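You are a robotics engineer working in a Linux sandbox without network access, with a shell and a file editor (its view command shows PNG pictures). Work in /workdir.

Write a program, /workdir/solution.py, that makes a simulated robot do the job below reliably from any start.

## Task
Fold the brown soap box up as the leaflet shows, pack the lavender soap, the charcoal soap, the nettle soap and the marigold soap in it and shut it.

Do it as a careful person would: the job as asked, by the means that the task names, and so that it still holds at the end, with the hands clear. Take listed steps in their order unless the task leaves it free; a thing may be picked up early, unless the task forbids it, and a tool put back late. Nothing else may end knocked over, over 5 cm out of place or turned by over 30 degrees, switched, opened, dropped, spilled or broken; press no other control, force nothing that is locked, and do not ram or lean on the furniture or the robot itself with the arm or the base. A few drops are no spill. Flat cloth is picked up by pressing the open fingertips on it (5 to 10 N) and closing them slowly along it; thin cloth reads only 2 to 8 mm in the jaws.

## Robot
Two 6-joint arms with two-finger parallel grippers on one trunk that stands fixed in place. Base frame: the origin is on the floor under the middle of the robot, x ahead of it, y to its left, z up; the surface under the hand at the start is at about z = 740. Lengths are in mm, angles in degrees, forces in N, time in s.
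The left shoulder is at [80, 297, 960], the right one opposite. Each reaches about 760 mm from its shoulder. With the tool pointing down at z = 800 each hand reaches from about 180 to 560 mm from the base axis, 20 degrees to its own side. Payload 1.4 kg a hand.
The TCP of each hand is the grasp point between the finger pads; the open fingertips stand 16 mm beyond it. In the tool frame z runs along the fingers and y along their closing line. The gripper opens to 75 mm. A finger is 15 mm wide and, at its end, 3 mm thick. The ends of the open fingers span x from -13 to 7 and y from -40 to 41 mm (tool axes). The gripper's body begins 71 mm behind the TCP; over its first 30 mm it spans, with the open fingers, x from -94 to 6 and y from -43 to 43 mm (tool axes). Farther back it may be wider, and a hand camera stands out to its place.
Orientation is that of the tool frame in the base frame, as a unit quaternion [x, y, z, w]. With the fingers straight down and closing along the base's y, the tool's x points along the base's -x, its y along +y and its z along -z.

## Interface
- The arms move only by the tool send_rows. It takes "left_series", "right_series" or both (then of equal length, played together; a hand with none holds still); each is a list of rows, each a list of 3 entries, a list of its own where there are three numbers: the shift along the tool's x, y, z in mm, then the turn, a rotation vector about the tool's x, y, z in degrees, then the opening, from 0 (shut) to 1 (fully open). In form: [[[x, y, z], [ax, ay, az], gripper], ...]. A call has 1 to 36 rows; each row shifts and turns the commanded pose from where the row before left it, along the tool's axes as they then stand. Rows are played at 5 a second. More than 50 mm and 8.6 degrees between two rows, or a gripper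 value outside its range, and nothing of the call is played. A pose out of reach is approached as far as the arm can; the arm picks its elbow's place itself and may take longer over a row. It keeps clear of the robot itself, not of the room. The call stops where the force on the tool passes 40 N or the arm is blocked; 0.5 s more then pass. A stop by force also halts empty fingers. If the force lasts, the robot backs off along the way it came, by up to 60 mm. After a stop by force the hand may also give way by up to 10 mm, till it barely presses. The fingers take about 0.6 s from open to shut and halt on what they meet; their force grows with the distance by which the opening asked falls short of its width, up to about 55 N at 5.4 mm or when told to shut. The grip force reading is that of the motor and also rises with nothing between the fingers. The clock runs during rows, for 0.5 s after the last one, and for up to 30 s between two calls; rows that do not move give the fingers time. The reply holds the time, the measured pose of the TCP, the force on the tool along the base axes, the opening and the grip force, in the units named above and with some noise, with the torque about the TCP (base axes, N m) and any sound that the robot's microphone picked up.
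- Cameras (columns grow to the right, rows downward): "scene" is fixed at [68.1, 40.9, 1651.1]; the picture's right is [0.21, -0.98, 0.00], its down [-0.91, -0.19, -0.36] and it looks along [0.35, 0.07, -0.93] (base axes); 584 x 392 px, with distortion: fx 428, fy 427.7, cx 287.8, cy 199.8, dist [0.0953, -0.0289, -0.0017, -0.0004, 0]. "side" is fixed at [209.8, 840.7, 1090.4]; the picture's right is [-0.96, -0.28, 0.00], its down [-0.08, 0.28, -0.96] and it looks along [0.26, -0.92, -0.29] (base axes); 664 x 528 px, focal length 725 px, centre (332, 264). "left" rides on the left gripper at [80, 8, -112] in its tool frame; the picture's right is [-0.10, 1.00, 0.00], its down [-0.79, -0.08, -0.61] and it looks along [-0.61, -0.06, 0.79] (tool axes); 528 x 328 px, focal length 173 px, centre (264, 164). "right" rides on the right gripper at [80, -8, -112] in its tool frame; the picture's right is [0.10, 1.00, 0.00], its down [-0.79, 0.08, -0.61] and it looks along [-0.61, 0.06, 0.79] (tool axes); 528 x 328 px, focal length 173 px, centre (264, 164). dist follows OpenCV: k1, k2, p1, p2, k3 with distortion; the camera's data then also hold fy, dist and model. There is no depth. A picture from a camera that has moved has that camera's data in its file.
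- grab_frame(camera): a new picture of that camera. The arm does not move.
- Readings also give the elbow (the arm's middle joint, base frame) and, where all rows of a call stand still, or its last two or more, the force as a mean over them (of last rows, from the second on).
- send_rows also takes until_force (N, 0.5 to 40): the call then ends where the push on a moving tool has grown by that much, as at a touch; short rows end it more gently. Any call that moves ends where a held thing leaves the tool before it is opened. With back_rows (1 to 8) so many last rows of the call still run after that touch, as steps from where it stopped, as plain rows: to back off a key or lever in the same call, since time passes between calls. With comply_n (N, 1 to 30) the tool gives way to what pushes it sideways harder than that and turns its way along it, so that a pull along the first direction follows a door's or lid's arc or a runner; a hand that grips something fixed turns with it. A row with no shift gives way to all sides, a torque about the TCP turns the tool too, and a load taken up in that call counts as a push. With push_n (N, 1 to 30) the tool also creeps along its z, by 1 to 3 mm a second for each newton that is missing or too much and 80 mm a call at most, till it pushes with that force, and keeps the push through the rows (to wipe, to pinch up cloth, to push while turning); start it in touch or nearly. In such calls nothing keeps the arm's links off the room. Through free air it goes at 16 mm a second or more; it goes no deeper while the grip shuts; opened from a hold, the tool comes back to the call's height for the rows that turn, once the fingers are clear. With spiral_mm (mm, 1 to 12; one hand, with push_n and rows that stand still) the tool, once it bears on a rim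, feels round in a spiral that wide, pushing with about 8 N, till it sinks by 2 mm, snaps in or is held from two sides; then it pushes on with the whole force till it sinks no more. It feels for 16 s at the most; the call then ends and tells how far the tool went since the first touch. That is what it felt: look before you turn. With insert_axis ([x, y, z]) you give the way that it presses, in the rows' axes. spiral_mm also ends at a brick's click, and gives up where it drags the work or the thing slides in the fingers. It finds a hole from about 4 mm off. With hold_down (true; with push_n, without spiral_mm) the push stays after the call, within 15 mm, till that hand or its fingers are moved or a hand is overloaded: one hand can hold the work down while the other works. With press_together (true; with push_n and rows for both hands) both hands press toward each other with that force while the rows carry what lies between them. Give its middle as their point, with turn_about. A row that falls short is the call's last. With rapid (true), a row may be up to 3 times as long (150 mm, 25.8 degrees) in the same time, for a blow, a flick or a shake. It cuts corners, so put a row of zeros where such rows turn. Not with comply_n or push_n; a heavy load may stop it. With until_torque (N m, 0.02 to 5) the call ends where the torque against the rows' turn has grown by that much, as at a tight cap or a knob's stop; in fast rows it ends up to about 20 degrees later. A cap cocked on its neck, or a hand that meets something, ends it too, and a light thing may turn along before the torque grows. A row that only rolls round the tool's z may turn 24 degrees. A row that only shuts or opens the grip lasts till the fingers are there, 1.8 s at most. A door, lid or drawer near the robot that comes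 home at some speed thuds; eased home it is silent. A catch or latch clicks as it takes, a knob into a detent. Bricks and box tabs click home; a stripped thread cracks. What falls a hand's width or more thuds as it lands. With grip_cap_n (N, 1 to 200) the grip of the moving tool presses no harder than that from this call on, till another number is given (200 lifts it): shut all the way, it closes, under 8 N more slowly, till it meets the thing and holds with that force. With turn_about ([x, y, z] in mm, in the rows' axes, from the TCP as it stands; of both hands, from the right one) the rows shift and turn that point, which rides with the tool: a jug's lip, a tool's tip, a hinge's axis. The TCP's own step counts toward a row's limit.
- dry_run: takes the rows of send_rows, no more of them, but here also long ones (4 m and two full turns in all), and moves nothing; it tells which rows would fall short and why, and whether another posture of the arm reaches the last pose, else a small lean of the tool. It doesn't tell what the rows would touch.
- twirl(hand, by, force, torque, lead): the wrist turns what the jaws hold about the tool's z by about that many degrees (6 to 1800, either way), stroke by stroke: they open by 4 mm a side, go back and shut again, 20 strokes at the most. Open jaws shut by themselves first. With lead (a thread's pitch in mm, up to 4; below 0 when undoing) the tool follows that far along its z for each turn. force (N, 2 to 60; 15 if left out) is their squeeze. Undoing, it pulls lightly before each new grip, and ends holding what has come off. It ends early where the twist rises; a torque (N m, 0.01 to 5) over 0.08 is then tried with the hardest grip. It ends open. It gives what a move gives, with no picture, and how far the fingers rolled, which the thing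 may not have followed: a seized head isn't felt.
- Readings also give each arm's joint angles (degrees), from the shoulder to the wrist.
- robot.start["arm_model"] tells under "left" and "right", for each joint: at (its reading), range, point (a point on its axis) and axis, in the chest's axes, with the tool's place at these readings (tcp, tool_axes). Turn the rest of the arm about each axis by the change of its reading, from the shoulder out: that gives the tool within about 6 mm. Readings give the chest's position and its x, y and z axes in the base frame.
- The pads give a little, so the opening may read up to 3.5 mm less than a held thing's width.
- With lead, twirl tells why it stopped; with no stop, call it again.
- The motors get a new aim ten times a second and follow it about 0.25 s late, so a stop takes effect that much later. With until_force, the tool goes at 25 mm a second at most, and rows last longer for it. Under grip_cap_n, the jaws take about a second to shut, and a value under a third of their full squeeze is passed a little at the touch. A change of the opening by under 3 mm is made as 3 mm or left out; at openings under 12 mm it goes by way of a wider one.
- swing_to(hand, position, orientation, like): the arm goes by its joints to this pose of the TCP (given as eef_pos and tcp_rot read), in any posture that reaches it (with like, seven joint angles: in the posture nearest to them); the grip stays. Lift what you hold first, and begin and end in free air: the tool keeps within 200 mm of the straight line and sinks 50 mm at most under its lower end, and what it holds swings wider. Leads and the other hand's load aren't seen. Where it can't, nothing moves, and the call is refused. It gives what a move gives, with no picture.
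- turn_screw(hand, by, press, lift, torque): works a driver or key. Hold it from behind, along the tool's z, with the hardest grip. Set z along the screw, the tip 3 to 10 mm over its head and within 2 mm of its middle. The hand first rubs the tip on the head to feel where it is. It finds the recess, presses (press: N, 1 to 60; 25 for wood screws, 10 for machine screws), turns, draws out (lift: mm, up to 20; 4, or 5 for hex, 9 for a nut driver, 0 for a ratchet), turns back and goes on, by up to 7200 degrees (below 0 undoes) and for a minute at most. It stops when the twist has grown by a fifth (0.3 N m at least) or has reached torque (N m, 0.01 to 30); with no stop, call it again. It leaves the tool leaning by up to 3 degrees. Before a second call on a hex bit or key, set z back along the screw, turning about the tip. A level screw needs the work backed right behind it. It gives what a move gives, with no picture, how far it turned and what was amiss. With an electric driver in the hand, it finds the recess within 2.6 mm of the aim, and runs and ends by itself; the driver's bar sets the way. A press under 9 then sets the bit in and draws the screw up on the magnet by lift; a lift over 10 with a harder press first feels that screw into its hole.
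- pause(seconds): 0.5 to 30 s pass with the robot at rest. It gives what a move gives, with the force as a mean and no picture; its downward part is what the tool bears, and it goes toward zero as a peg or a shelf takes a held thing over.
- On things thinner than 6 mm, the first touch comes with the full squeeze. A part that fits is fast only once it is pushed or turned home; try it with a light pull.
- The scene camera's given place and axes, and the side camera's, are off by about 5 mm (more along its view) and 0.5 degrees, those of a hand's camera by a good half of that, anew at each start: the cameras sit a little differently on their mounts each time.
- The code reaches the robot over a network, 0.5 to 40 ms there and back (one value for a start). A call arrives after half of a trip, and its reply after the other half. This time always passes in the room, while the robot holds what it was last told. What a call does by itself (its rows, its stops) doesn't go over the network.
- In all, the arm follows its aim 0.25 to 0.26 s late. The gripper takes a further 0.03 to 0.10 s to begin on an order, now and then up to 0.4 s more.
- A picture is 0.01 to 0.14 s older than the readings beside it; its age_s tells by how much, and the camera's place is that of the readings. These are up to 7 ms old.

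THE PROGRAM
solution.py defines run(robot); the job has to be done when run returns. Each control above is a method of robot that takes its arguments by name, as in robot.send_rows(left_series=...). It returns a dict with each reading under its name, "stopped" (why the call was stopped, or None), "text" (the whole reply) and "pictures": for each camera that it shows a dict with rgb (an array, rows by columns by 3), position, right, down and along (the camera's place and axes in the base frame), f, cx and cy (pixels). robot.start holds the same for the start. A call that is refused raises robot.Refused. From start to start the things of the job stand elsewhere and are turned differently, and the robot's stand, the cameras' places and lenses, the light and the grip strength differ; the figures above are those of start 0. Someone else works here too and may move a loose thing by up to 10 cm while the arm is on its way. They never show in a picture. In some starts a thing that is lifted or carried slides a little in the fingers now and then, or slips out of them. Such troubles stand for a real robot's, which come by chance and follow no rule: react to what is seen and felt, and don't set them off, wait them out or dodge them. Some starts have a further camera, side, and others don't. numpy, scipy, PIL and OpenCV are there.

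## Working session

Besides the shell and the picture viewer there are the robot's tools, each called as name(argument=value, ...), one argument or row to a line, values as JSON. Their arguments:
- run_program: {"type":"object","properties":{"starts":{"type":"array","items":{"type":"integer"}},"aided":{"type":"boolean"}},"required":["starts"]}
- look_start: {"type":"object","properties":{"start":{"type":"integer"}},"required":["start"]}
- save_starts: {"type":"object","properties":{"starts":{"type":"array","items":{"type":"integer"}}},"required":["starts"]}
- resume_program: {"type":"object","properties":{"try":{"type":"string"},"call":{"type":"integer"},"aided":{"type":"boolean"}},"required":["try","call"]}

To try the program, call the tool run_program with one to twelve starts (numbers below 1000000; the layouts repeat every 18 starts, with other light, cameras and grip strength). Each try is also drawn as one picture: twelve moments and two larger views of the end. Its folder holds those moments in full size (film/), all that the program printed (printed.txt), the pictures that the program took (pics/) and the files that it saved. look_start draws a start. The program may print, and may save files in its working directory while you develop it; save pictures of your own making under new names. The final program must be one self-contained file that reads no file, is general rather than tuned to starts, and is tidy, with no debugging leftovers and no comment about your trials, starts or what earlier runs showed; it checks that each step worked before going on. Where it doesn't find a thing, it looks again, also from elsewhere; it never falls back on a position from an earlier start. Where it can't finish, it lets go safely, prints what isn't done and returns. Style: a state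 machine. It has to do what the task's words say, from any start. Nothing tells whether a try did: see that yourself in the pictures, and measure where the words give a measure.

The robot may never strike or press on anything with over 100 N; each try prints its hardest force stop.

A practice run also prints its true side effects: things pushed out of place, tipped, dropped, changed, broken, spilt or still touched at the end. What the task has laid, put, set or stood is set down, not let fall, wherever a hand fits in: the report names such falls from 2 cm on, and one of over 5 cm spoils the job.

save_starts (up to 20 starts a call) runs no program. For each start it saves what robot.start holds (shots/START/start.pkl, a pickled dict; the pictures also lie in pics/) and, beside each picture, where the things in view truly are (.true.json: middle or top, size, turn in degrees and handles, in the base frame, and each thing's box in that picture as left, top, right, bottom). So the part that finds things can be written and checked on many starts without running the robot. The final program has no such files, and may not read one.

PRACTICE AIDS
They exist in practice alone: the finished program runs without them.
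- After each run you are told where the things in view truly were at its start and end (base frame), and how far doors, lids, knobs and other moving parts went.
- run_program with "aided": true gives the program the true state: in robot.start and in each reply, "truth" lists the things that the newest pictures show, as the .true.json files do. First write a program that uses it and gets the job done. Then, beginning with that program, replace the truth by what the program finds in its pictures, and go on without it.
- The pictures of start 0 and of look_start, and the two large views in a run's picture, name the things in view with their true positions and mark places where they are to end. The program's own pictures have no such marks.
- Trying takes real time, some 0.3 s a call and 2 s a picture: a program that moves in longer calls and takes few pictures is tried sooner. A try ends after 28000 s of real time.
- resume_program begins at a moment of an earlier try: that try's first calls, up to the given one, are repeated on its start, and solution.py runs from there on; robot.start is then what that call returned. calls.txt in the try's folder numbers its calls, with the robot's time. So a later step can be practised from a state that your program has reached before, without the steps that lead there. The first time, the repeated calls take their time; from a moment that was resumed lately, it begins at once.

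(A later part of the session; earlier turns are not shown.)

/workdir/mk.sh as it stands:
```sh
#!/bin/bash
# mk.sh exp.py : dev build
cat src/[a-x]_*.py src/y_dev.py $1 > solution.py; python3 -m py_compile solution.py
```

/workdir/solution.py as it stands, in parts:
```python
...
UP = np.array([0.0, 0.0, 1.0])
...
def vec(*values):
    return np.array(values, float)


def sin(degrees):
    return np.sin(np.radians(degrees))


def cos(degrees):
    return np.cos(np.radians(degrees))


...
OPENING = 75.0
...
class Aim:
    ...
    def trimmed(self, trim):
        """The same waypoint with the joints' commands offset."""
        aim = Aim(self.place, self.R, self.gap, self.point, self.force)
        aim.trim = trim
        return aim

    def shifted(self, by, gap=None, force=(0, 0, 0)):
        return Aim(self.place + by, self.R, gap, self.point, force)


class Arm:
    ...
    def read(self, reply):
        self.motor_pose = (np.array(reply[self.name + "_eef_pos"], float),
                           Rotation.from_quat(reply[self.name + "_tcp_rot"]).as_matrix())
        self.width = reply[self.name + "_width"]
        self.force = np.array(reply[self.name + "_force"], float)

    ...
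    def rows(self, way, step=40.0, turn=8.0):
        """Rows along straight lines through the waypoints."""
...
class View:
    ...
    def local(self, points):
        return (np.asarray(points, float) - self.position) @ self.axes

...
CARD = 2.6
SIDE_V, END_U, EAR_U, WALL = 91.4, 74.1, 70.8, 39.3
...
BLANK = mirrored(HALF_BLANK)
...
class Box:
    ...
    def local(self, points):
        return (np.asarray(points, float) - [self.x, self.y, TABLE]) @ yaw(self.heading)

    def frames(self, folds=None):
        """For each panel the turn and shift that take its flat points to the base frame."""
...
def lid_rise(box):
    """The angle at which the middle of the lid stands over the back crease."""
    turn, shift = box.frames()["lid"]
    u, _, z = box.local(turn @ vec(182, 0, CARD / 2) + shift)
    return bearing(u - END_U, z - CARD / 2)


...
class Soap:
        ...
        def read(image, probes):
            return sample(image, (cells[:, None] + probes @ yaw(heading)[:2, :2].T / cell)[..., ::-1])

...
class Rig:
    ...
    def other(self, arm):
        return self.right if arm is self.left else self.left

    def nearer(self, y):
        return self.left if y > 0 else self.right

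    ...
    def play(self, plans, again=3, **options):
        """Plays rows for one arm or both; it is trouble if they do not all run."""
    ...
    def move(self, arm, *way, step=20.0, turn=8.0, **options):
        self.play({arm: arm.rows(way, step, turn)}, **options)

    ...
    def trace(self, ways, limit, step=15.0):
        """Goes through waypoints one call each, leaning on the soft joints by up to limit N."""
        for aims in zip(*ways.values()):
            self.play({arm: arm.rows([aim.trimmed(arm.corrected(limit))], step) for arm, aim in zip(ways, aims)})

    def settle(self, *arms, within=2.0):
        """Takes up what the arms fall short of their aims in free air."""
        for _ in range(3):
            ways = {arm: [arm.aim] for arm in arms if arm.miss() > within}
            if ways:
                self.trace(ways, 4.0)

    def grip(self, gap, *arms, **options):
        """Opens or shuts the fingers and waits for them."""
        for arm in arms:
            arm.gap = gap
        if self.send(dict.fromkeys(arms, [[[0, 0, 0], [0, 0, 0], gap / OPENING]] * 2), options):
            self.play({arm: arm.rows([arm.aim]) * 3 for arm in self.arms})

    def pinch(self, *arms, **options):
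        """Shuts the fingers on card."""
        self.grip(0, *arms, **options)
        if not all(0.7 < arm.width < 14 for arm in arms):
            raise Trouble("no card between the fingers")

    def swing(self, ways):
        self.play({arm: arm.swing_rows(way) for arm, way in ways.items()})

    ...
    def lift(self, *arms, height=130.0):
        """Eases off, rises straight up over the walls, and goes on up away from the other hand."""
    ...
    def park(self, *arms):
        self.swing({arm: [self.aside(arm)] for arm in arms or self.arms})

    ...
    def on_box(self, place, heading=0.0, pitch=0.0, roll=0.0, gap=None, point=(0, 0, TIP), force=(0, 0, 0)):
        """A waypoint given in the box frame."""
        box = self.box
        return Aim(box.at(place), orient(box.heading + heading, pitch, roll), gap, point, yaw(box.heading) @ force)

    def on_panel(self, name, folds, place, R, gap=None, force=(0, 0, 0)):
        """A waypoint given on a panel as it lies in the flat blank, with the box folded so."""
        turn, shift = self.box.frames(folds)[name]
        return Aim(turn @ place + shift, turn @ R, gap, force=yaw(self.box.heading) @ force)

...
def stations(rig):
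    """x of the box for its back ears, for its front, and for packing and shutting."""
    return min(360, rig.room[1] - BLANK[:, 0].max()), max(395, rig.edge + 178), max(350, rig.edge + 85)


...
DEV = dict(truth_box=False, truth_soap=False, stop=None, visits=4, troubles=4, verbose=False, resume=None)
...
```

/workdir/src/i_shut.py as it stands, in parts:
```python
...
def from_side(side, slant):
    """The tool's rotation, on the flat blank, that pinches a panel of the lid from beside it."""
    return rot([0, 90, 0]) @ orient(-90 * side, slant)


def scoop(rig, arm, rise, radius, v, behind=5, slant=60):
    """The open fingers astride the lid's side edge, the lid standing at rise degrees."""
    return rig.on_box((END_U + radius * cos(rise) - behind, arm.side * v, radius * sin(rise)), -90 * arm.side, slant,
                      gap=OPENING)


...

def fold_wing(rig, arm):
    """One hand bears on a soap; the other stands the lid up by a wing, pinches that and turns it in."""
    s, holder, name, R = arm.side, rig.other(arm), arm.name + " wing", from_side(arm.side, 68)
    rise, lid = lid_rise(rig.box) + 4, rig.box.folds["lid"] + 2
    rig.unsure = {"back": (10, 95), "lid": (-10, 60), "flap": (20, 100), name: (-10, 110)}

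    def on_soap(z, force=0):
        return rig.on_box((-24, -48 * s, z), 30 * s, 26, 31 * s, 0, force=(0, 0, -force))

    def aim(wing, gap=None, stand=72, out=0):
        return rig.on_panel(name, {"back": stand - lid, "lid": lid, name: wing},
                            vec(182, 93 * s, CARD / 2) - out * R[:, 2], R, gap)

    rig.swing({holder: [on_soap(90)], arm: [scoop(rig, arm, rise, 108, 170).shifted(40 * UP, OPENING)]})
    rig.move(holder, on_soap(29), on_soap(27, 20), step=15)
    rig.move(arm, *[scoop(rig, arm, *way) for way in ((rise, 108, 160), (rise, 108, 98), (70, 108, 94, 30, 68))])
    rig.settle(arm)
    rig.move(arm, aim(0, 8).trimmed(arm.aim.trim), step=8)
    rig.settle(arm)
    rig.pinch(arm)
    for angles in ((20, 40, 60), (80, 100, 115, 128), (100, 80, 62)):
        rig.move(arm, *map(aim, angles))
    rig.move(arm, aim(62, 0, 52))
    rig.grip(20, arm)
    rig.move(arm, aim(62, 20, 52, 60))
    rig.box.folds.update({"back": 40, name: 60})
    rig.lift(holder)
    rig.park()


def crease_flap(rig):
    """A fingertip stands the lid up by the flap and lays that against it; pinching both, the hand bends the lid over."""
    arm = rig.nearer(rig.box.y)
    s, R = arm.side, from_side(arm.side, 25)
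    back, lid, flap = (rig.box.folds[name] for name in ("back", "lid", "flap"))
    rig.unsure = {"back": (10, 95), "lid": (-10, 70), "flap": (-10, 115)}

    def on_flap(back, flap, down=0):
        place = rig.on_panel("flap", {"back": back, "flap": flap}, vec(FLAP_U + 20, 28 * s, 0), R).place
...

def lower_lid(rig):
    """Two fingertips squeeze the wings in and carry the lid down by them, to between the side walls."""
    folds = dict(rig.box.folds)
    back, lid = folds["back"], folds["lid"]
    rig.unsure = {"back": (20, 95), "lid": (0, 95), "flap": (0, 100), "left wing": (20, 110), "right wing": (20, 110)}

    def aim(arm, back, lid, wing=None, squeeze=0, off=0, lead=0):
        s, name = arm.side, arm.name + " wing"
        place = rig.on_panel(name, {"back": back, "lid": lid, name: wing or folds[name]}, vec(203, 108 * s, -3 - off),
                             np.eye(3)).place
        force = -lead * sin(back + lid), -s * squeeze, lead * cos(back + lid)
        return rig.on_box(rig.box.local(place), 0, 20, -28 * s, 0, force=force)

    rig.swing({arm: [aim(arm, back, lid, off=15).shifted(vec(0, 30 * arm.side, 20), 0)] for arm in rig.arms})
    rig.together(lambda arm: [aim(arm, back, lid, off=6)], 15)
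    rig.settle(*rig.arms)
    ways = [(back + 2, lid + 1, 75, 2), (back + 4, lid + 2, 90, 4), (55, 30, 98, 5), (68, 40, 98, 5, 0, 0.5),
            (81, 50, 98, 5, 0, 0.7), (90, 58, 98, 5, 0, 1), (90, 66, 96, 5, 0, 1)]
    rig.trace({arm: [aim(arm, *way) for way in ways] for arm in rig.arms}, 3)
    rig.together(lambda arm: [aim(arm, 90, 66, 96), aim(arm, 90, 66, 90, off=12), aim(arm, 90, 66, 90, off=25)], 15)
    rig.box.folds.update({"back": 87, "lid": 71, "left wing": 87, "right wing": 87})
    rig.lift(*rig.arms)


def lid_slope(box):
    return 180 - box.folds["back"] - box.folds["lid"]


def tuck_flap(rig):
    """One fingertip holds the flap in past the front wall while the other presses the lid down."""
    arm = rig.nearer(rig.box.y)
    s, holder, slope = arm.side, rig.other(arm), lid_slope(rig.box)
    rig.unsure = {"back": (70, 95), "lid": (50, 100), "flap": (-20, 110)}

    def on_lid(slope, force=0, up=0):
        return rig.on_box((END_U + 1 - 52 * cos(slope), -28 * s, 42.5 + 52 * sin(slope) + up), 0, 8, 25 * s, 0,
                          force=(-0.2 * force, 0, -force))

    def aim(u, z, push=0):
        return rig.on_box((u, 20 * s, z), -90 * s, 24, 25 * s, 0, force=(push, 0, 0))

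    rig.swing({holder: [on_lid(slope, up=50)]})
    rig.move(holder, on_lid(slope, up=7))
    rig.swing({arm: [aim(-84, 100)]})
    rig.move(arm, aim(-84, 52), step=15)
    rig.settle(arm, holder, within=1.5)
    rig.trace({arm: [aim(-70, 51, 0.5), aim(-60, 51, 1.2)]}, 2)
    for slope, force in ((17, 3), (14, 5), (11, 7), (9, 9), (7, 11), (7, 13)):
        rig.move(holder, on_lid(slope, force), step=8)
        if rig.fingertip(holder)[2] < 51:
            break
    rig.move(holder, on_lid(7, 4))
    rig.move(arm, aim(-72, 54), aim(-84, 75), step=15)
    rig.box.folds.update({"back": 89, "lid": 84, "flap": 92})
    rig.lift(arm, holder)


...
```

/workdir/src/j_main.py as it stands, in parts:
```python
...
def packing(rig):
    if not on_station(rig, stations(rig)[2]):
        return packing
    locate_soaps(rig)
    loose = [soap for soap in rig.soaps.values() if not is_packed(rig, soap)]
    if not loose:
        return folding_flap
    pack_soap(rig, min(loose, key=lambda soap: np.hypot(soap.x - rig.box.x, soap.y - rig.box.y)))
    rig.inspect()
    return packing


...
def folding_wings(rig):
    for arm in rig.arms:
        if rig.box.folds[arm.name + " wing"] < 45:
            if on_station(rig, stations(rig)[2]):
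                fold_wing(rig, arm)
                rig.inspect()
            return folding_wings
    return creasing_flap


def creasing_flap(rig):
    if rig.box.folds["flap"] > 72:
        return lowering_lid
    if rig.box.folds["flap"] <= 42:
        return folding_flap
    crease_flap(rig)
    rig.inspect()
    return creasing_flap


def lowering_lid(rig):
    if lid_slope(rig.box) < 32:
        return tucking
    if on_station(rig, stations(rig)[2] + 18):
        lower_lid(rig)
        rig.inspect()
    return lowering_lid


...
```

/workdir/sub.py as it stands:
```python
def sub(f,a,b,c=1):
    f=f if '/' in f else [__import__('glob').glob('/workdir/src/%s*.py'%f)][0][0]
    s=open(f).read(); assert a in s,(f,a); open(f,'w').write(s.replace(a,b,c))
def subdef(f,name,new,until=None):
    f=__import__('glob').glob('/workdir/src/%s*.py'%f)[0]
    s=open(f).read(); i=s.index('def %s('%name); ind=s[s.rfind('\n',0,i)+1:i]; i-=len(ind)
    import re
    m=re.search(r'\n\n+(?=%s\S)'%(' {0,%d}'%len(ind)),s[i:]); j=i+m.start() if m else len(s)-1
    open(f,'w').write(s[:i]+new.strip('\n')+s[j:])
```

```bash
cd /workdir; cat src/f_setup.py src/g_fold.py
```

```text
# ---------------------------------------------------------------- making ready

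CELL = 5.0
XS, YS = np.arange(100, 800, CELL), np.arange(-520, 521, CELL)
SKEW = 11.5  # a blank that lies more askew is turned before it is folded


def survey(rig):
    """Finds the blank, and looks at it from several sides to learn the arms' errors."""
    rig.park()
    rig.scene = None
    scene = rig.overview()
    score, box = find_blank([scene])
    if score < 0.5:
        score, box = find_blank([scene] + [rig.look(arm) for arm in rig.arms])
    if score < 0.4:
        raise Trouble("the blank is not to be seen")
    rig.box = box
    middle = box.at([20, 0, 0])
    sightings = []
    for arm in rig.arms:
        aims = [Aim((np.clip(middle[0] + x, 340, 430), middle[1] * 0.7 + y * arm.side, TABLE + z),
                    orient(-heading * arm.side, pitch, -roll * arm.side), OPENING, (0, 0, 0))
                for x, y, z, heading, pitch, roll in ((0, 90, 170, 0, 15, 10), (30, 70, 110, 0, 20, 28),
                                                      (0, 20, 110, 35, 5, -15), (-30, 110, 130, 50, 0, 0),
                                                      (-20, 60, 120, 90, 12, 0))]
        pictures = []
        for aim in aims + [rig.lookout(arm)]:
            rig.swing({arm: [aim]})
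            rig.rest()
            pictures.append(rig.picture(arm.name))
        rig.park(arm)
        arm.eye_shift = find_eye_shift(arm, pictures)
        for picture in pictures:
            view = View(picture, arm.camera(picture))
            if place_camera(view, box, rough=True):
                sightings.append((arm, picture, (box.local(view.position), yaw(-box.heading) @ view.axes)))
    if min(sum(seer is arm for seer, _, _ in sightings) for arm in rig.arms) < 3:
        raise Trouble("the hand cameras did not make out the blank")
    if calibrate(rig.arms, box, sightings) > 2.5:
        raise Trouble("the pictures of the blank do not agree")
    scene = rig.overview()
    if place_camera(scene, box, rough=False):
        rig.scene = scene.position, scene.axes
    covered = np.maximum(bare_table(scene), scene.plan(scene.cardness(), XS, YS, TABLE) > 0.5)
    rig.edge = XS[np.flatnonzero((covered[:, abs(YS) < 280].mean(1) < 0.4) & (XS < box.x)).max(initial=0)]
    near = max(SHELF, rig.edge - 40)
    rig.room = near, max(box.outline()[:, 0].max() - 3, near + 455)


def bare_table(view):
    bare = (abs(view.warm) < 0.14) & (abs(view.green) < 0.07) & (view.grey > 0.5)
    return view.plan(bare, XS, YS, TABLE) > 0.5


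def stations(rig):
    """x of the box for its back ears, for its front, and for packing and shutting."""
    return min(360, rig.room[1] - BLANK[:, 0].max()), max(395, rig.edge + 178), max(350, rig.edge + 85)


def turning_route(rig, lane):
    """Poses that turn the flat blank lengthwise within the room that there is."""
    box, x, route = rig.box, rig.box.x, []
    for t in np.linspace(0, 1, int(abs(box.heading) / 5) + 2)[1:]:
        ahead = Box(0, 0, box.heading * (1 - t)).outline()[:, 0]
        x = max(min(x, rig.room[1] - ahead.max()), rig.room[0] - ahead.min())
        route.append(Box(x, box.y + (lane - box.y) * t, box.heading * (1 - t)))
    return route


def raster(polygons):
    image = np.zeros((len(XS), len(YS)), np.uint8)
    for polygon in polygons:
        cells = (polygon[:, 1::-1] - [YS[0], XS[0]]) / CELL
        cv2.fillPoly(image, [np.int32(cells * 16)], 1, shift=4)
    return image > 0


def needed_table(rig, lane):
    """The part of the table that the box and the hands will sweep."""
    def patch(box, u0, u1, v):
        return box.at([(u0, -v, 0), (u0, v, 0), (u1, v, 0), (u1, -v, 0)])

    flat = [rig.box] + (turning_route(rig, lane) if abs(rig.box.heading) > SKEW else [])
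    start, places = flat[-1], [Box(x, lane, 0) for x in stations(rig)]
    way = [Box(*(start.pose + (places[0].pose - start.pose) * t)) for t in np.linspace(0, 1, 6)]
    return raster([patch(box, -168, 290, 138) for box in flat[1:]] + [patch(start, -55, 65, 172)]
                  + [patch(box, -168, 290, 128) for box in way + places]
                  + [patch(box, -130, 125, 145) for box in places] + [patch(places[2], 130, 280, 175)])


def in_the_way(rig, lane):
    needed = needed_table(rig, lane)
    return [soap for soap in rig.soaps.values() if (needed & raster([soap.outline()])).any()]


def choose_lane(rig):
    return min(np.arange(-70, 71, 10.0), key=lambda y: abs(y) / 45 + len(in_the_way(rig, y)) + abs(y - rig.box.y) / 300)


def free_spots(rig, soap):
    """Places on the soap's side of the lane to set it down lengthwise, the handiest first."""
    def roomy(taken, length, width):
        return cv2.dilate(np.uint8(taken), np.ones((int(length / CELL) | 1, int(width / CELL) | 1), np.uint8)) == 0

    own = ~roomy(raster([soap.outline()]), 40, 40)
    others = raster([other.outline() for other in rig.soaps.values() if other.name != soap.name])
    clutter = cv2.medianBlur(np.uint8(~bare_table(rig.overview())), 3) > 0
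    free = roomy(clutter & ~own | others, 100, 100) & roomy(needed_table(rig, rig.lane), 86, 64)
    spots = [(XS[i], YS[j]) for i, j in np.argwhere(free)
             if 250 < XS[i] < rig.room[1] - 30 and (YS[j] - rig.lane) * (soap.y - rig.lane) > 0]
    return sorted(spots, key=lambda p: np.hypot(p[0] - soap.x, p[1] - soap.y) + abs(p[0] - 390) / 2)


def turn_blank(rig):
    """Drags the flat blank round by up to 30 degrees under a fingertip of each hand."""
    box, route = rig.box, turning_route(rig, rig.lane)[:6]
    spots = np.array([(u, v * side, CARD) for u, v in ((-139, 65), (-92, 110), (92, 110), (190, 101), (266, 55))
                      for side in (1, -1)])
    places = route[len(route) // 2].at(spots)
    spots = {arm: spots[np.argmax(np.minimum(arm.side * places[:, 1], 200) - 0.7 * abs(places[:, 0] - 400))]
             for arm in rig.arms}

    def aim(arm, pose, height=0, force=(0, 0, 0)):
        return Aim(pose.at(spots[arm]) + height * UP, orient(-45 * arm.side, 12), 0, force=force)

    def dragging(arm, start, end):
        way = end.at(spots[arm]) - start.at(spots[arm])
        return aim(arm, end, 0, 4 * way / max(np.linalg.norm(way), 5) - 7 * UP)

    rig.swing({arm: [aim(arm, box, 60)] for arm in rig.arms})
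    rig.together(lambda arm: [aim(arm, box, 12)])
    rig.settle(*rig.arms)
    rig.together(lambda arm: [aim(arm, box, 0, -7 * UP)], 8)
    rig.trace({arm: [dragging(arm, *step) for step in zip([box] + route, route)] for arm in rig.arms}, 4)
    rig.together(lambda arm: [aim(arm, route[-1], 0, -7 * UP)])
    box.x, box.y, box.heading = route[-1].pose
    rig.lift(*rig.arms)


def shift_box(rig, x):
    """Takes the box by a side wall and slides it to its lane, square to the robot."""
    box = rig.box
    arm = rig.nearer(box.y + rig.lane)

    def aim(gap, rise=0):
        return rig.on_box((0, arm.side * SIDE_V, (30 if "front" in box.fixed else 16) + rise), gap=gap)

    rig.swing({arm: [aim(40, 55)]})
    rig.move(arm, aim(40))
    rig.settle(arm)
    rig.pinch(arm)
    box.x, box.y, box.heading = x, rig.lane, 0.0
    rig.move(arm, aim(0), step=15, turn=4)
    rig.settle(arm, within=1.5)
    rig.grip(26, arm)
    rig.lift(arm)


# ---------------------------------------------------------------- folding the tray

def hold(rig, arm, u, v, force, lean=33.0, sideways=(0, 0)):
    """Holds the base down under shut fingers, the hand leaning out of the other one's way."""
    def aim(z, push=(0, 0, 0)):
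        return rig.on_box((u, v, z), 0, 3, -arm.side * lean, 0, force=push)

    while u < 45 and not arm.clear(arm.command(aim(3, (*sideways, -force)))):
        u += 5
    if rig.fingertip(arm)[2] < 20:
        rig.move(arm, arm.aim.shifted(0 * UP), arm.aim.shifted(12 * UP), aim(15))
    else:
        rig.swing({arm: [aim(75)]})
    rig.move(arm, aim(3), aim(3, (*sideways, -force)), step=15)


def at_side(rig, arm, angle, radius, roll, gap=30, force=0, push=0, z=0):
    """The outer fingertip under a side wall that is folded so far, bearing across it and pushing toward its crease."""
    s = arm.side
    along, across = vec(0, s * cos(angle), sin(angle)), vec(0, -s * sin(angle), cos(angle))
    return rig.on_box(vec(-8, s * SIDE_V, z) + radius * along, 0, 0, -roll * s, gap, (0, s * gap / 2, TIP),
                      force * across - push * along)


def side_polar(rig, arm):
    """The angle and the distance at which the outer fingertip stands from the side's crease."""
    _, v, z = rig.box.local(arm.point(arm.aim.point))
    return bearing(arm.side * v - SIDE_V, z), np.hypot(arm.side * v - SIDE_V, z)


def pry_side(rig, arm):
    """Presses a pad on the flat side's cut edge and takes it up; the crease keeps a little of that."""
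    def aim(angle, off=0, force=0, push=0, z=0):
        return at_side(rig, arm, angle, WALL + off, 8, 46, force, push, z)

    rig.swing({arm: [aim(0, 10, z=70)]})
    rig.move(arm, aim(0, 10, z=15), aim(0, 8, -3), step=12)
    rig.move(arm, aim(0, 0, -3, 15), step=14)
    rig.move(arm, aim(2, 0, 2, 16), aim(18, 0, 8, 15), aim(32, 0, 9, 12), step=10)
    rig.move(arm, aim(28), aim(20, 14), step=15)


def break_side(rig, arm):
    """Gets a fingertip under the raised edge and lifts, ever harder, until the crease gives."""
    rig.move(arm, at_side(rig, arm, 20, 56, 40), at_side(rig, arm, 0, 50, 40, force=-2, z=1),
             at_side(rig, arm, 0, 31, 40, force=-1, push=3, z=1), step=12)
    force, (angle, radius) = 7, side_polar(rig, arm)
    for _ in range(10):
        rig.move(arm, at_side(rig, arm, angle + 8, min(radius, 38) - 2, 40, 30, force, 0.3 * force), step=14)
        before, (angle, radius) = angle, side_polar(rig, arm)
        if angle > 50 or radius > 44:
            break
        force = min(force + 1.5 * (angle - before < 6), 14)
    rig.move(arm, at_side(rig, arm, angle - 6, 39, 40), at_side(rig, arm, 16, 44, 40), step=15)


def raise_side(rig, arm):
    """Folds a side wall up and presses it well over, so that it springs back to upright."""
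    s, name, holder = arm.side, arm.name + " side", rig.other(arm)
    rig.unsure = {name: (-5, 125), arm.name + " front ear": (-70, 20), arm.name + " back ear": (-70, 20)}

    def aim(angle, force=0, radius=29):
        return at_side(rig, arm, angle, radius, np.interp(angle, (20, 60, 100), (40, 25, 10)), 30, force,
                       0.2 * force * (angle < 130), 3)

    if rig.box.folds[name] < 18:
        hold(rig, holder, -8, -10 * s, 25, 35, (0, 6 * s))
        pry_side(rig, arm)
        rig.move(holder, holder.aim.shifted(0 * UP, force=-25 * UP))
        break_side(rig, arm)
    else:
        rig.swing({arm: [aim(0, 0, 54).shifted(70 * UP, 30)]})
    hold(rig, holder, -8, -30 * s, 20, 35)
    rig.move(arm, aim(6, 0, 48), aim(0, 0, 25), aim(30, 4, 24), step=10)
    force, (angle, radius) = 4, side_polar(rig, arm)
    for _ in range(14):
        rig.move(arm, aim(angle + 17, force, 24), step=14)
        before, (angle, radius) = angle, side_polar(rig, arm)
        if angle > 122 or radius > 42:
            break
        force = min(force + 1.5 * (angle - before < 8), 12)
    if angle > 122 and radius < 38:
        rig.trace({arm: [aim(135, 7), aim(145, 12), aim(155, 18), aim(165, 24), aim(170, 27)]}, 4)
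        rig.move(arm, aim(150, 3), aim(125, 0, 32), aim(100, 0, 33), aim(62, 0, 38), step=15)
    rig.box.folds.update({name: 88, arm.name + " front ear": -35, arm.name + " back ear": -35})
    rig.lift(arm, holder)


def twist_ear(rig, arm, end, fold, least, most):
    """Pinches an ear (end is 1 at the back and -1 at the front) and turns it in about its crease."""
    s = arm.side

    def aim(angle, gap, z=16):
        heading = max(angle, least) if end > 0 else 180 - max(angle, least)
        return rig.on_box((end * (EAR_U + 35 * cos(angle)), s * (SIDE_V - 35 * sin(angle)), z), -s * heading, gap=gap)

    start, first = max(fold, fold / 2), max(fold, least)
    rig.swing({arm: [aim(start, 60 if fold < 30 else 36, 75)]})
    rig.move(arm, aim(start, None))
    rig.settle(arm)
    rig.move(arm, aim(max(start, 0), 30), aim(first, 0))
    rig.pinch(arm)
    rig.move(arm, *[aim(angle, 0) for angle in np.linspace(first, most, 9)[1:]], step=40)
    rest = 0.535 * most
    rig.move(arm, *[aim(angle, 0) for angle in np.linspace(most, rest, 4)[1:]],
             aim(rest, 18), aim(rest, 18), aim(rest, 18, 70))


def squeeze_ear(rig, arm):
    """Runs the open fingers along the side wall, which lays the back ear against it, and squeezes both."""
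    def aim(u, inner, outer, z=18):
        return rig.on_box((EAR_U + u, arm.side * (SIDE_V - (inner + outer) / 2), z), gap=inner - outer)

    rig.swing({arm: [aim(42, 22, -22, 70)]})
    rig.move(arm, aim(42, 22, -22))
    rig.move(arm, aim(10, 24, -20), aim(-6, 24, -16), aim(-18, 20, -8), aim(-26, 14, -3), step=8)
    rig.move(arm, aim(-26, 1.5, 1.5))
    rig.pinch(arm)
    rig.move(arm, aim(-26, 14, -2), aim(-18, 22, -4), aim(-6, 24, -10), aim(10, 24, -18), aim(16, 24, -20),
             aim(16, 24, -20, 70), step=12)


def fold_ear(rig, arm, end):
    name, holder = arm.name + (" back ear" if end > 0 else " front ear"), rig.other(arm)
    fold = rig.box.folds[name]
    rig.unsure = {name: (-60, 130), arm.name + " side": (60, 110)}
    hold(rig, holder, 0, 38 * holder.side, 15)
    if end < 0:
        twist_ear(rig, arm, end, fold, 25, 162)
    else:
        if fold < 50:
            twist_ear(rig, arm, end, fold, 0, 120)
        squeeze_ear(rig, arm)
    rig.box.folds[name] = 88
    rig.lift(arm, holder)


def tip_tray(rig):
    """Holds the back wall down and tips the tray up by a side wall; after that the lid stands off the table."""
    arm = rig.nearer(rig.box.y)
    s, holder = arm.side, rig.other(arm)
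    rig.unsure = {"back": (0, 45), "lid": (-10, 30), arm.name + " side": (60, 110)}

    def aim(tilt, gap=None, z=18, pull=0):
        place = vec(END_U, 0, 0) + rot([0, tilt, 0]) @ vec(-68, s * SIDE_V, z)
        return rig.on_box(place, 0, 23 - tilt, 0, gap, force=pull * vec(sin(tilt), 0, cos(tilt)))

    def on_back(z, force=0):
        return rig.on_box((96, -8 * s, z), 85 * s, 32, 0, 0, force=(0, 0, -force))

    rig.swing({holder: [on_back(75)], arm: [aim(0, 40, 75)]})
    rig.play({holder: holder.rows([on_back(12)]), arm: arm.rows([aim(0)])})
    rig.settle(*rig.arms)
    rig.move(holder, on_back(3), on_back(3, 27), step=15)
    rig.pinch(arm)
    rig.trace({arm: [aim(tilt, pull=4) for tilt in (12, 24, 33, 39)]}, 4)
    rig.move(arm, aim(28), aim(14))
    rig.move(holder, on_back(3), on_back(16))
    rig.move(arm, aim(0))
    rig.grip(26, arm)
    rig.box.folds["back"] = 12
    rig.lift(arm, holder)


def raise_back(rig):
    """Gets a fingertip under a wing and stands the lid up; it springs about half way back."""
    arm = rig.nearer(rig.box.y)
    s, holder, rise = arm.side, rig.other(arm), lid_rise(rig.box)
    rig.unsure = {"back": (5, 70), "lid": (-10, 40), arm.name + " wing": (-10, 30)}

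    def aim(angle, v, force=0):
        along, across = vec(cos(angle), 0, sin(angle)), vec(-sin(angle), 0, cos(angle))
        return rig.on_box(vec(END_U, s * v, 0) + 112 * along - 6 * across, 0, 5, -42 * s, 0, force=force * across)

    def on_base(z, force=0):
        return rig.on_box((10, 0, z), 85 * s, 28, 0, 0, force=(0, 0, -force))

    low = max(4.5, rise - 12)
    rig.swing({holder: [on_base(75)], arm: [aim(low, 150).shifted(60 * UP, 0)]})
    rig.play({holder: holder.rows([on_base(3), on_base(3, 22)], 15), arm: arm.rows([aim(low, 150)], 15)})
    rig.settle(arm)
    rig.move(arm, aim(low, 100), aim(low + 20, 92, 1), *[aim(angle, 92, 2.5) for angle in (45, 60, 75, 90, 102)],
             step=15)
    rig.move(arm, aim(75, 92), aim(50, 92), aim(35, 95), aim(35, 150))
    rig.box.folds["back"] = 39
    rig.lift(arm, holder)


def front_hands(rig, force):
    """Has the farther hand hold the base down, and gives the nearer one for the work on the front."""
    arm = rig.nearer(rig.box.y)
    rig.unsure = {"front": (-5, 100), "top": (-10, 110), "inner": (-10, 130)}
    hold(rig, rig.other(arm), 15, -37 * arm.side, force, 32, (-force / 5, 0))
    return arm


def front_folds(box):
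    """The front wall's angle, and how far the inner wall is bent against it."""
    return box.folds["front"], box.folds["top"] + box.folds["inner"]


def front_is_locked(box):
    front, bend = front_folds(box)
    return front > 80 and bend > 160


def pry_front(rig):
    """Takes the three front panels up by their cut edge, in two goes; the weakest of their creases gives."""
    arm = front_hands(rig, 26)
    s = arm.side

    def aim(angle, off=0, push=0, rise=0, z=0):
        along, across = vec(-cos(angle), 0, sin(angle)), vec(sin(angle), 0, cos(angle))
        return rig.on_box(vec(-END_U, 25 * s, z) + (83.4 + off) * along, -90 * s, 3, 5 * s * max(0, 1 - angle / 45),
                          OPENING, (0, -s * OPENING / 2, TIP), rise * across - push * along)

    rig.swing({arm: [aim(0, 8, z=90)]})
    rig.move(arm, aim(0, 8, z=15), aim(0, 5, rise=-3), step=12)
    rig.move(arm, aim(0, 0, 11, -4), step=12)
    rig.move(arm, aim(2, 0, 11, 1), aim(12, 0, 11, 2), aim(24, -1, 11, 2), aim(34, -3, 11, 2), aim(46, -7, 11, 2),
             step=12)
    rig.move(arm, aim(32, -2, 6), aim(20, 0, 2), aim(12, 12), aim(0, 10, z=4), step=15)
    rig.move(arm, aim(0, 0, 2, 0, 2), aim(12, 0, 4, 0, -12), aim(30, 0, 5, 2, -15), aim(55, 0, 4, 3, -20),
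             aim(70, 0, 2, 3, -22), aim(80, 0, 0, 3, -22), step=12)
    rig.move(arm, aim(55, 0, z=-16), aim(40, 14, z=-12))
    rig.box.folds.update({"front": 22, "top": 35})
    rig.lift(arm, rig.other(arm))


def roll_front(rig):
    """Stands the front wall on the ears, rolls the inner wall over them and presses its tabs home."""
    arm = front_hands(rig, 14)
    s, (front, bend) = arm.side, front_folds(rig.box)

    def along(angle):
        return vec(-cos(angle), 0, sin(angle))

    def pushing(wall, top, gap, ahead=0, down=0, radius=np.interp(bend, (42, 65), (29, 12)), off=0):
        """The far fingertip on the inner wall, so far from the front wall's crest."""
        angle = wall + max(top, bend)
        place = WALL * along(wall) + radius * along(angle) + (CARD / 2 + off) * along(angle - 90)
        return rig.on_box(place + (-END_U, 40 * s, CARD / 2), -90 * s, 8, 14 * s, gap, (0, s * (gap / 2 + 1), TIP),
                          (ahead, 0, -down))

    def astride(u, z, gap, down=0, inward=0, lean=0):
        """The near pad at u outside the wall, the far finger on the inner wall."""
        return rig.on_box((u, 40 * s, z), -90 * s, 8, -lean * s, gap, (0, -s * gap / 2, TIP), (inward, 0, -down))

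    start = pushing(front, bend, 0, off=10 + 22 * max(0, cos(front + bend)))
    rig.swing({arm: [start.shifted(60 * UP, 0)]})
    rig.move(arm, start, pushing(front + 5, bend + 8, 0, 1), step=15)
    rig.trace({arm: [pushing(max(45, front + 10), 52, 0, 2.5), pushing(65, 58, 46, 2.5, 1), pushing(80, 64, 46, 2.5, 2.5),
                     pushing(88, 72, 46, 2, 4), pushing(89, 86, 46, 1.5, 6, 30)]}, 5)
    force, z = 9, rig.fingertip(arm)[2]
    for _ in range(10):
        gap, lean = np.interp(z, (27, 31, 34, 39), (24, 30, 32, 40)), np.interp(z, (28, 36), (0, -13))
        rig.move(arm, astride(np.interp(z, (34, 39), (-77, -84)), z - 4 + lean / 3, gap, force, 1, lean), step=40)
        before, z = z, rig.fingertip(arm)[2]
        if z < 24:
            break
        force = min(force + 3 * (before - z < 3), 25)
    else:
        raise Trouble("the inner wall does not go down")
    rig.move(arm, astride(-81, 26, 24, 5, lean=18), step=40)
    rig.move(arm, astride(-76, 24, 0, 2, lean=18), astride(-74, 24, 0, 2, lean=18), step=40)
    rig.move(arm, astride(-71, 23, 0, 2, lean=4))
    rig.pinch(arm, grip_cap_n=14)
    for force in (12, 20, 28):
        rig.move(arm, astride(-71, 20, 0, force, lean=4), step=40)
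    rig.move(arm, astride(-71, 18, 0), astride(-84, 18, 30), astride(-84, 18, 30), astride(-84, 80, 30), step=15,
             grip_cap_n=200)
    rig.box.folds.update({"front": 89, "top": 82, "inner": 98})
    rig.lift(arm, rig.other(arm))


def seat_front(rig):
    """Presses the top of the front wall down over each tab."""
    arm = rig.nearer(rig.box.y)

    def aim(v, z, force=0):
        return rig.on_box((3.4 - END_U, v * arm.side, z), gap=0, force=(0, 0, -force))

    rig.swing({arm: [aim(45, 80)]})
    for v in (45, -45):
        rig.move(arm, aim(v, 54))
        rig.settle(arm, within=1.5)
        rig.move(arm, aim(v, 42, 4), aim(v, 41, 20), aim(v, 41, 20), aim(v, 42), aim(v, 54), step=10)
    rig.lift(arm)
```

```bash
cd /workdir; cat src/h_soap.py; cat old/x4.py 2>/dev/null | sed -n '/def close/,$p' | head -90; ls old | head -80
```

```text
# ---------------------------------------------------------------- carrying the soaps

SLOTS = [(36, 43), (36, -43), (-24, 43), (-24, -43)]  # u and v; the soaps lie crosswise
GRASP, CARRY = 11.0, 54.0  # the fingertips over a held soap's underside, and that over the table on its way


def grasp(soap, turn, pitch, height=0.0, gap=None, force=(0, 0, 0)):
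    return Aim((soap.x, soap.y, TABLE + soap.floor + GRASP + height), orient(soap.heading + turn, pitch), gap,
               force=force)


def handy(arm, soap, turn, pitch):
    """Whether the hand gets round the soap so, clear of the joints' stops and of the robot's own front."""
    for height in (0, CARRY):
        aim = grasp(soap, turn, pitch, height)
        q = arm.joints(aim.tcp, aim.R)
        if slack(q) < 7.5 or q[2] < ELBOW_BEND + 1 or not arm.clear(q):
            return False
    return True


def plan_carry(rig, soap, goals, turns):
    """The handiest arm, goal, turns of the hand against the soap at both ends, and pitch; or None."""
    plans = []
    for arm in rig.arms:
        far = np.hypot(*(vec(soap.x, soap.y) - shoulder(arm.side)[:2])) / 10
        for turn, awkward in turns:
            for pitch in range(0, 43, 6):
                if handy(arm, soap, turn, pitch):
                    ends = ((rank, goal, turn + flip) for rank, goal in enumerate(goals) for flip in (0, 180))
                    rank, goal, last = next((end for end in ends if handy(arm, *end[1:], pitch)), (0, None, 0))
                    if goal:
                        plans.append((far + awkward + pitch + 7 * rank, (arm, goal, turn, last, pitch)))
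    return min(plans, key=lambda plan: plan[0])[1] if plans else None


def pick_soap(rig, arm, soap, turn, pitch):
    """Looks at the soap from just above and takes it; gives up if it no longer lies where it was seen."""
    rig.swing({arm: [grasp(soap, turn, pitch, 75, OPENING)]})
    rig.rest()
    seen = fit_soap(rig, rig.look(arm), soap)
    if not seen or np.hypot(seen.x - soap.x, seen.y - soap.y) > 22 or abs(wrap(seen.heading - soap.heading)) > 14:
        rig.park(arm)
        return False
    soap.x, soap.y, soap.heading = seen.x, seen.y, seen.heading
    width = SOAP[0] if abs(sin(turn)) > 0.7 else SOAP[1] / abs(cos(turn))
    rig.move(arm, grasp(soap, turn, pitch, 28, min(OPENING, width + (10 if soap.floor else 17))))
    rig.settle(arm, within=1.2)
    rig.trace({arm: [grasp(soap, turn, pitch, 12), grasp(soap, turn, pitch)]}, 4)
    if arm.point(vec(0, 0, TIP))[2] > arm.aim.place[2] + 7:
        raise Trouble("a finger landed on the %s soap" % soap.name)
    rig.grip(0, arm, grip_cap_n=25)
    if abs(arm.width - width) > 9:
        raise Trouble("the %s soap is not in the fingers" % soap.name)
    rig.laden = arm
    rig.move(arm, grasp(soap, turn, pitch, CARRY, 0))
    return True


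def bring_soap(rig, arm, start, goal, turn, pitch):
    """Carries the held soap round the lid and lowers it; tells whether it came down all the way."""
    box, way = rig.box, [grasp(goal, turn, pitch, CARRY)]
    (u0, v0, _), (u1, v1, _) = (box.local((soap.x, soap.y, 0)) for soap in (start, goal))
    if max(u0, u1) > 60 and min(abs(v0), abs(v1)) < 100:
        beside = box.at((min(u0, u1), 185 * np.sign(max(v0, v1, key=abs)), GRASP + CARRY))
        way.insert(0, Aim(beside, arm.aim.toward(way[0], 0.6).R))
    rig.move(arm, *way, step=25)
    rig.settle(arm, within=1.2)
    rig.trace({arm: [grasp(goal, turn, pitch, 30), grasp(goal, turn, pitch, 14),
                     grasp(goal, turn, pitch, force=-2 * UP)]}, 3)
    return arm.point(vec(0, 0, TIP))[2] < arm.aim.place[2] + 9


def carry_soap(rig, soap, plan):
    arm, goal, turn, last, pitch = plan
    if not pick_soap(rig, arm, soap, turn, pitch):
        return
    if not bring_soap(rig, arm, soap, goal, last, pitch):
        rig.move(arm, grasp(goal, last, pitch, CARRY))
        bring_soap(rig, arm, goal, soap, turn, pitch)
        goal = soap
    rig.laden = None
    rig.grip(min(OPENING, arm.width + 9), arm, grip_cap_n=200)
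    rig.soaps[soap.name] = goal
    rig.lift(arm, height=110)
    rig.park(arm)


def put_aside(rig, soap):
    """Takes a soap in whatever way it can be had and sets it down lengthwise on a free, handy spot."""
    goals = [Soap(soap.name, x, y, 0.0) for x, y in free_spots(rig, soap)[:200:5]]
    turns = [(turn + flip, awkward) for flip in (0, 180)
             for turn, awkward in ((0, 0), (15, 20), (-15, 20), (90, 28), (28, 40), (-28, 40))]
    plan = plan_carry(rig, soap, goals, turns)
    if not plan:
        raise Trouble("the %s soap cannot be reached" % soap.name)
    carry_soap(rig, soap, plan)


def slot(rig, name, u, v):
    return Soap(name, *rig.box.at((u, v, 0))[:2], rig.box.heading + 90, CARD)


def is_packed(rig, soap):
    """Whether the soap lies flat in a slot, clear of the wings and the flap that are to come down."""
    corners = rig.box.local(soap.outline())
    return (corners[:, 0].min() > -59 and abs(corners[:, 1]).max() < 83.5
            and any((abs(corners.mean(0)[:2] - place) < (8, 9)).all() for place in SLOTS)
            and abs(wrap(soap.heading - rig.box.heading - 90, 180)) < 12)


def pack_soap(rig, soap):
    """Puts the soap in a free slot, or first somewhere handier."""
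    others = raster([other.outline() for other in rig.soaps.values() if other is not soap])
    slots = [slot(rig, soap.name, *place) for place in SLOTS]
    free = [goal for goal in slots if not (others & raster([goal.outline(-4)])).any()]
    side = np.sign(rig.box.local((soap.x, soap.y, 0))[1])
    free.sort(key=lambda goal: np.sign(rig.box.local((goal.x, goal.y, 0))[1]) != side)
    plan = plan_carry(rig, soap, free, [(0, 0), (180, 0)])
    if plan:
        carry_soap(rig, soap, plan)
    else:
        put_aside(rig, soap)
def close(rig):
    def p(A,bk,ld,w,f=0,out=0,push=0):
        s=A.side;a=rig.on_panel(A.name+' wing',{'back':bk,'lid':ld,A.name+' wing':w},vec(203,s*108,-3-out),np.eye(3))
        el=bk+ld
        return Aim(a.place,orient(rig.box.heading,20,-s*28),0,force=yaw(rig.box.heading)@vec(-push*sin(el),-s*f,push*cos(el)))
    bk,ld=back(rig),ang(rig,'lid');w0={A:ang(rig,A.name+' lid wing') for A in rig.arms}
    rig.swing({A:[p(A,bk,ld,w0[A],0,15).shifted(vec(0,A.side*30,20),0)] for A in rig.arms})
    rig.play({A:A.rows([p(A,bk,ld,w0[A],0,6)],15) for A in rig.arms});rig.settle(*rig.arms,within=2)
    for w in ((bk+2,ld+1,75,2),(bk+4,ld+2,90,4),(55,30,98,5),(68,40,98,5,0,.5),(81,50,98,5,0,.7),(90,60,98,5,0,1),(90,70,96,5,0,1)):
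        rig.trace({A:[p(A,*w)] for A in rig.arms},3)
        for A in rig.arms:say(rig,A,angles(rig,A.name))
        if w[1] in(30,50,70):rig.picture('side')
    rig.play({A:A.rows([p(A,90,70,96,0,0),p(A,90,70,90,0,12),p(A,90,70,90,0,25).shifted(40*UP)],15) for A in rig.arms});note('rest',sync(rig,'left','right','side'))
def back(rig):
    T=rig.robot.T;l=T['lid'];return float(np.degrees(np.arctan2(l['centre'][2]-741.3,(vec(*l['centre'][:2])-tpose(rig)[:2])@vec(cos(tpose(rig)[2]),sin(tpose(rig)[2]))-END_U)))-bearing(39.3+68.8*cos(l['now']),68.8*sin(l['now']))
def tuck(rig,A,H):
    s=A.side;W=rig.on_box
    def h(el,f,up=0,r=42):
        return W(vec(END_U+2-r*cos(el),-s*28,44.5+r*sin(el)+up),0,8,s*25,0,force=(-0.3*min(f,8),0,-f))
    t=lambda u,z,f=0,down=0,v=20:W([u,s*v,z],-s*90,24,s*25,0,force=(f,0,-down))
    rig.swing({a:[a.aim.shifted(50*UP)] for a in rig.arms})
    rig.swing({H:[h(25,0,50)],A:[t(-100,100)]});note(sync(rig,'left','right'))
    el=180-ang(rig,'lid')-ang(rig,'back wall')
    rig.move(H,h(el,0,7),step=15);rig.move(A,t(-96,53),step=15);rig.settle(A,H,within=2);say(rig,A,angles(rig,A.name))
    rig.move(A,t(-78,53,1.5),step=8);say(rig,A,angles(rig,A.name,'side'))
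    rig.move(H,h(el,8),step=8);say(rig,H,angles(rig,'side'))
    for w in ((-66,53,2.5),(-55,53,3),(-53,53,3)):
        rig.trace({A:[t(*w)]},2.5);say(rig,A,angles(rig,A.name,'side'))
    for e,f,z in ((15,9,45),(12,10,38),(9,11,35),(7,13,35),(7,15,35)):
        rig.play({H:H.rows([h(e,f)]),A:A.rows([t(-54,z,3,1.5)],8)});say(rig,A,angles(rig,A.name,'side'));say(rig,H)
        if rig.box.local(H.point(vec(0,0,TIP)))[2]<54:break
    rig.move(H,h(8,8));rig.move(A,t(-58,38),t(-68,53),t(-90,70),step=15);note(sync(rig,A.name,'side'))
    rig.move(H,h(5,0),h(5,0,80),step=20);park(rig,H)
    p=lambda z,f=0:W([-50,s*10,z],-s*45,10,0,0,force=(0,0,-f))
    rig.move(A,t(-90,100),p(100),p(64),step=20)
    for z,f in((52,3),(44,5),(42,8),(42,12)):
        rig.move(A,p(z,f),step=10);say(rig,A,angles(rig,A.name))
    rig.move(A,p(42),p(100),step=20);note(sync(rig,A.name,'side'));park(rig,A)
    rig.rest(10);note(sync(rig,'scene','side'))
e1.py
e10.py
e2.py
e3.py
e4.py
e5.py
e6.py
e7.py
e8.py
e9.py
fit0.py
g_fold_073.py
i_shut_073.py
i_shut_079.py
kin.py
lib0.py
src_068
t1.py
t10.py
t2.py
t3.py
t4.py
t5.py
t6.py
t7.py
t8.py
t9.py
x1.py
x2.py
x3.py
x4.py
x4_056.py
x4_068.py
```

```bash
cd /workdir; export OMP_NUM_THREADS=1 OPENBLAS_NUM_THREADS=1; cat > /tmp/p.py <<'EOF'
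from sub import *
import re
f='/workdir/src/i_shut.py'; s=open(f).read()
i=s.index('def crease_flap'); j=s.index('def lower_lid'); s=s[:i]+s[j:]; open(f,'w').write(s)
subdef('i_','fold_wing','''
def fold_wing(rig, arm):
    """One hand bears on a soap; the other pinches a wing, creases the lid by it if need be, and turns it in."""
    s, holder, name, R = arm.side, rig.other(arm), arm.name + " wing", from_side(arm.side, 68)
    rise, lid = lid_rise(rig.box) + 4, rig.box.folds["lid"] + 2
    rig.unsure = {"back": (10, 95), "lid": (-10, 70), "flap": (20, 100), name: (-10, 110)}

    def on_soap(z, force=0):
        return rig.on_box((-24, -48 * s, z), 30 * s, 26, 31 * s, 0, force=(0, 0, -force))

    def aim(back, lid, wing=0, gap=None, out=0, force=0):
        return rig.on_panel(name, {"back": back, "lid": lid, name: wing}, vec(182, 93 * s, CARD / 2) - out * R[:, 2], R,
                            gap, force * vec(sin(back), 0, -cos(back)))

    rig.swing({holder: [on_soap(90)], arm: [scoop(rig, arm, rise, 108, 170).shifted(40 * UP, OPENING)]})
    rig.move(holder, on_soap(29), on_soap(27, 20), step=15)
    rig.move(arm, *[scoop(rig, arm, *way) for way in ((rise, 108, 160), (rise, 108, 98), (70, 108, 94, 30, 68))])
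    rig.settle(arm)
    rig.move(arm, aim(74 - lid, lid, 0, 8).trimmed(arm.aim.trim), step=8)
    rig.settle(arm)
    rig.pinch(arm)
    if lid < 17:
        for back, lid, force in ((70, 22, 3), (56, 38, 4), (50, 46, 3), (48, 26, 0)):
            rig.move(arm, aim(back, lid, force=force))
    for angles in ((20, 40, 60), (80, 100, 115, 128), (100, 80, 62)):
        rig.move(arm, *[aim(74 - lid, lid, wing) for wing in angles])
    rig.move(arm, aim(42, lid, 62))
    rig.grip(20, arm)
    rig.move(arm, aim(42, lid, 62, 20, 60))
    rig.box.folds.update({"back": 42, "lid": lid, name: 60})
    rig.lift(holder)
    rig.park()
''')
subdef('i_','tuck_flap','''
def flap_edge(box):
    """u and z of the tuck flap's free edge."""
    turn, shift = box.frames()["flap"]
    return box.local(turn @ vec(BLANK[:, 0].max(), 0, CARD / 2) + shift)[::2]


def tuck_flap(rig):
    """One fingertip takes the flap's edge in past the front wall and down, while the other presses the lid after it."""
    arm = rig.nearer(rig.box.y)
    s, holder, slope, (edge, height) = arm.side, rig.other(arm), lid_slope(rig.box), flap_edge(rig.box)
    rig.unsure = {"back": (70, 95), "lid": (50, 100), "flap": (-20, 110)}

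    def on_lid(slope, force=0, up=0):
        return rig.on_box((END_U + 1 - 42 * cos(slope), -28 * s, 43.5 + 42 * sin(slope) + up), 0, 8, 25 * s, 0,
                          force=(-0.35 * min(force, 9), 0, -force))

    def aim(u, z, push=0, down=0):
        return rig.on_box((u, 20 * s, z), -90 * s, 24, np.interp(u, (-96, -72), (14, 25)) * s, 0, force=(push, 0, -down))

    rig.swing({holder: [on_lid(slope, up=50)]})
    rig.move(holder, on_lid(slope, up=9))
    rig.swing({arm: [aim(edge - 13, height + 45)]})
    rig.move(arm, aim(edge - 13, height - 8), step=15)
    rig.settle(arm, holder, within=1.5)
    rig.trace({arm: [aim(edge + 2, height - 8, 1)]}, 2)
    z = max(height - 10, 52)
    rig.trace({arm: [aim(-76, z, 1.5)]}, 2)
    rig.move(holder, on_lid(slope, 7), step=8)
    rig.trace({arm: [aim(-66, max(z - 3, 52), 2.5), aim(-56, max(z - 6, 52), 3), aim(-54, max(z - 12, 52), 3)]}, 2.5)
    for slope, force, z in ((15, 9, 45), (12, 10, 38), (9, 11, 35), (7, 13, 35)):
        rig.play({holder: holder.rows([on_lid(slope, force)]), arm: arm.rows([aim(-55, z, 3, 1.5)], 8)})
    rig.move(holder, on_lid(6, 10))
    rig.move(arm, aim(-59, 38), aim(-68, 53), aim(-88, 72), step=15)
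    rig.move(holder, on_lid(0, 8))
    rig.box.folds.update({"back": 89, "lid": 90, "flap": 90})
    rig.lift(arm, holder)
''')
f='/workdir/src/j_main.py'; s=open(f).read()
i=s.index('def creasing_flap'); j=s.index('def lowering_lid'); s=s[:i]+s[j:]; s=s.replace('return creasing_flap','return lowering_lid').replace('stations(rig)[2] + 18','stations(rig)[2]'); open(f,'w').write(s)
sub('y_',' crease_flap','')
EOF
python3 /tmp/p.py 2>&1 || PYTHONPATH=. python3 /tmp/p.py; cat > e.py <<'EOF'
CAM = lambda arm, n: ('side',) if n == 1 or arm.name == 'left' else ()
DEV.update(troubles=1, resume=[('073_start17',547),('073_start14',588)], verbose=dict.fromkeys(('fold_wing','lower_lid','tuck_flap','press_lid'), CAM), visits=3)
EOF
./mk.sh e.py; python3 -c "import ast;ast.parse(open('solution.py').read())"; grep -n "def " src/i_shut.py; ls runs | tail -5; cat runs/079*/calls.txt | head -3
```

```text
5:def from_side(side, slant):
10:def scoop(rig, arm, rise, radius, v, behind=5, slant=60):
16:def fold_flap(rig):
22:    def on_wall(z, gap=None, force=0):
25:    def aim(back, lid, flap, gap=None, out=0):
52:def fold_wing(rig, arm):
58:    def on_soap(z, force=0):
61:    def aim(back, lid, wing=0, gap=None, out=0, force=0):
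85:def lower_lid(rig):
91:    def aim(arm, back, lid, wing=None, squeeze=0, off=0, lead=0):
109:def lid_slope(box):
113:def flap_edge(box):
119:def tuck_flap(rig):
125:    def on_lid(slope, force=0, up=0):
129:    def aim(u, z, push=0, down=0):
151:def press_lid(rig):
156:    def aim(z, force=0):
075_start0
076_start3
077_start17
078_start17
079_start17
1 2.0 s send_rows
2 2.0 s grab_frame
3 4.6 s send_rows
```

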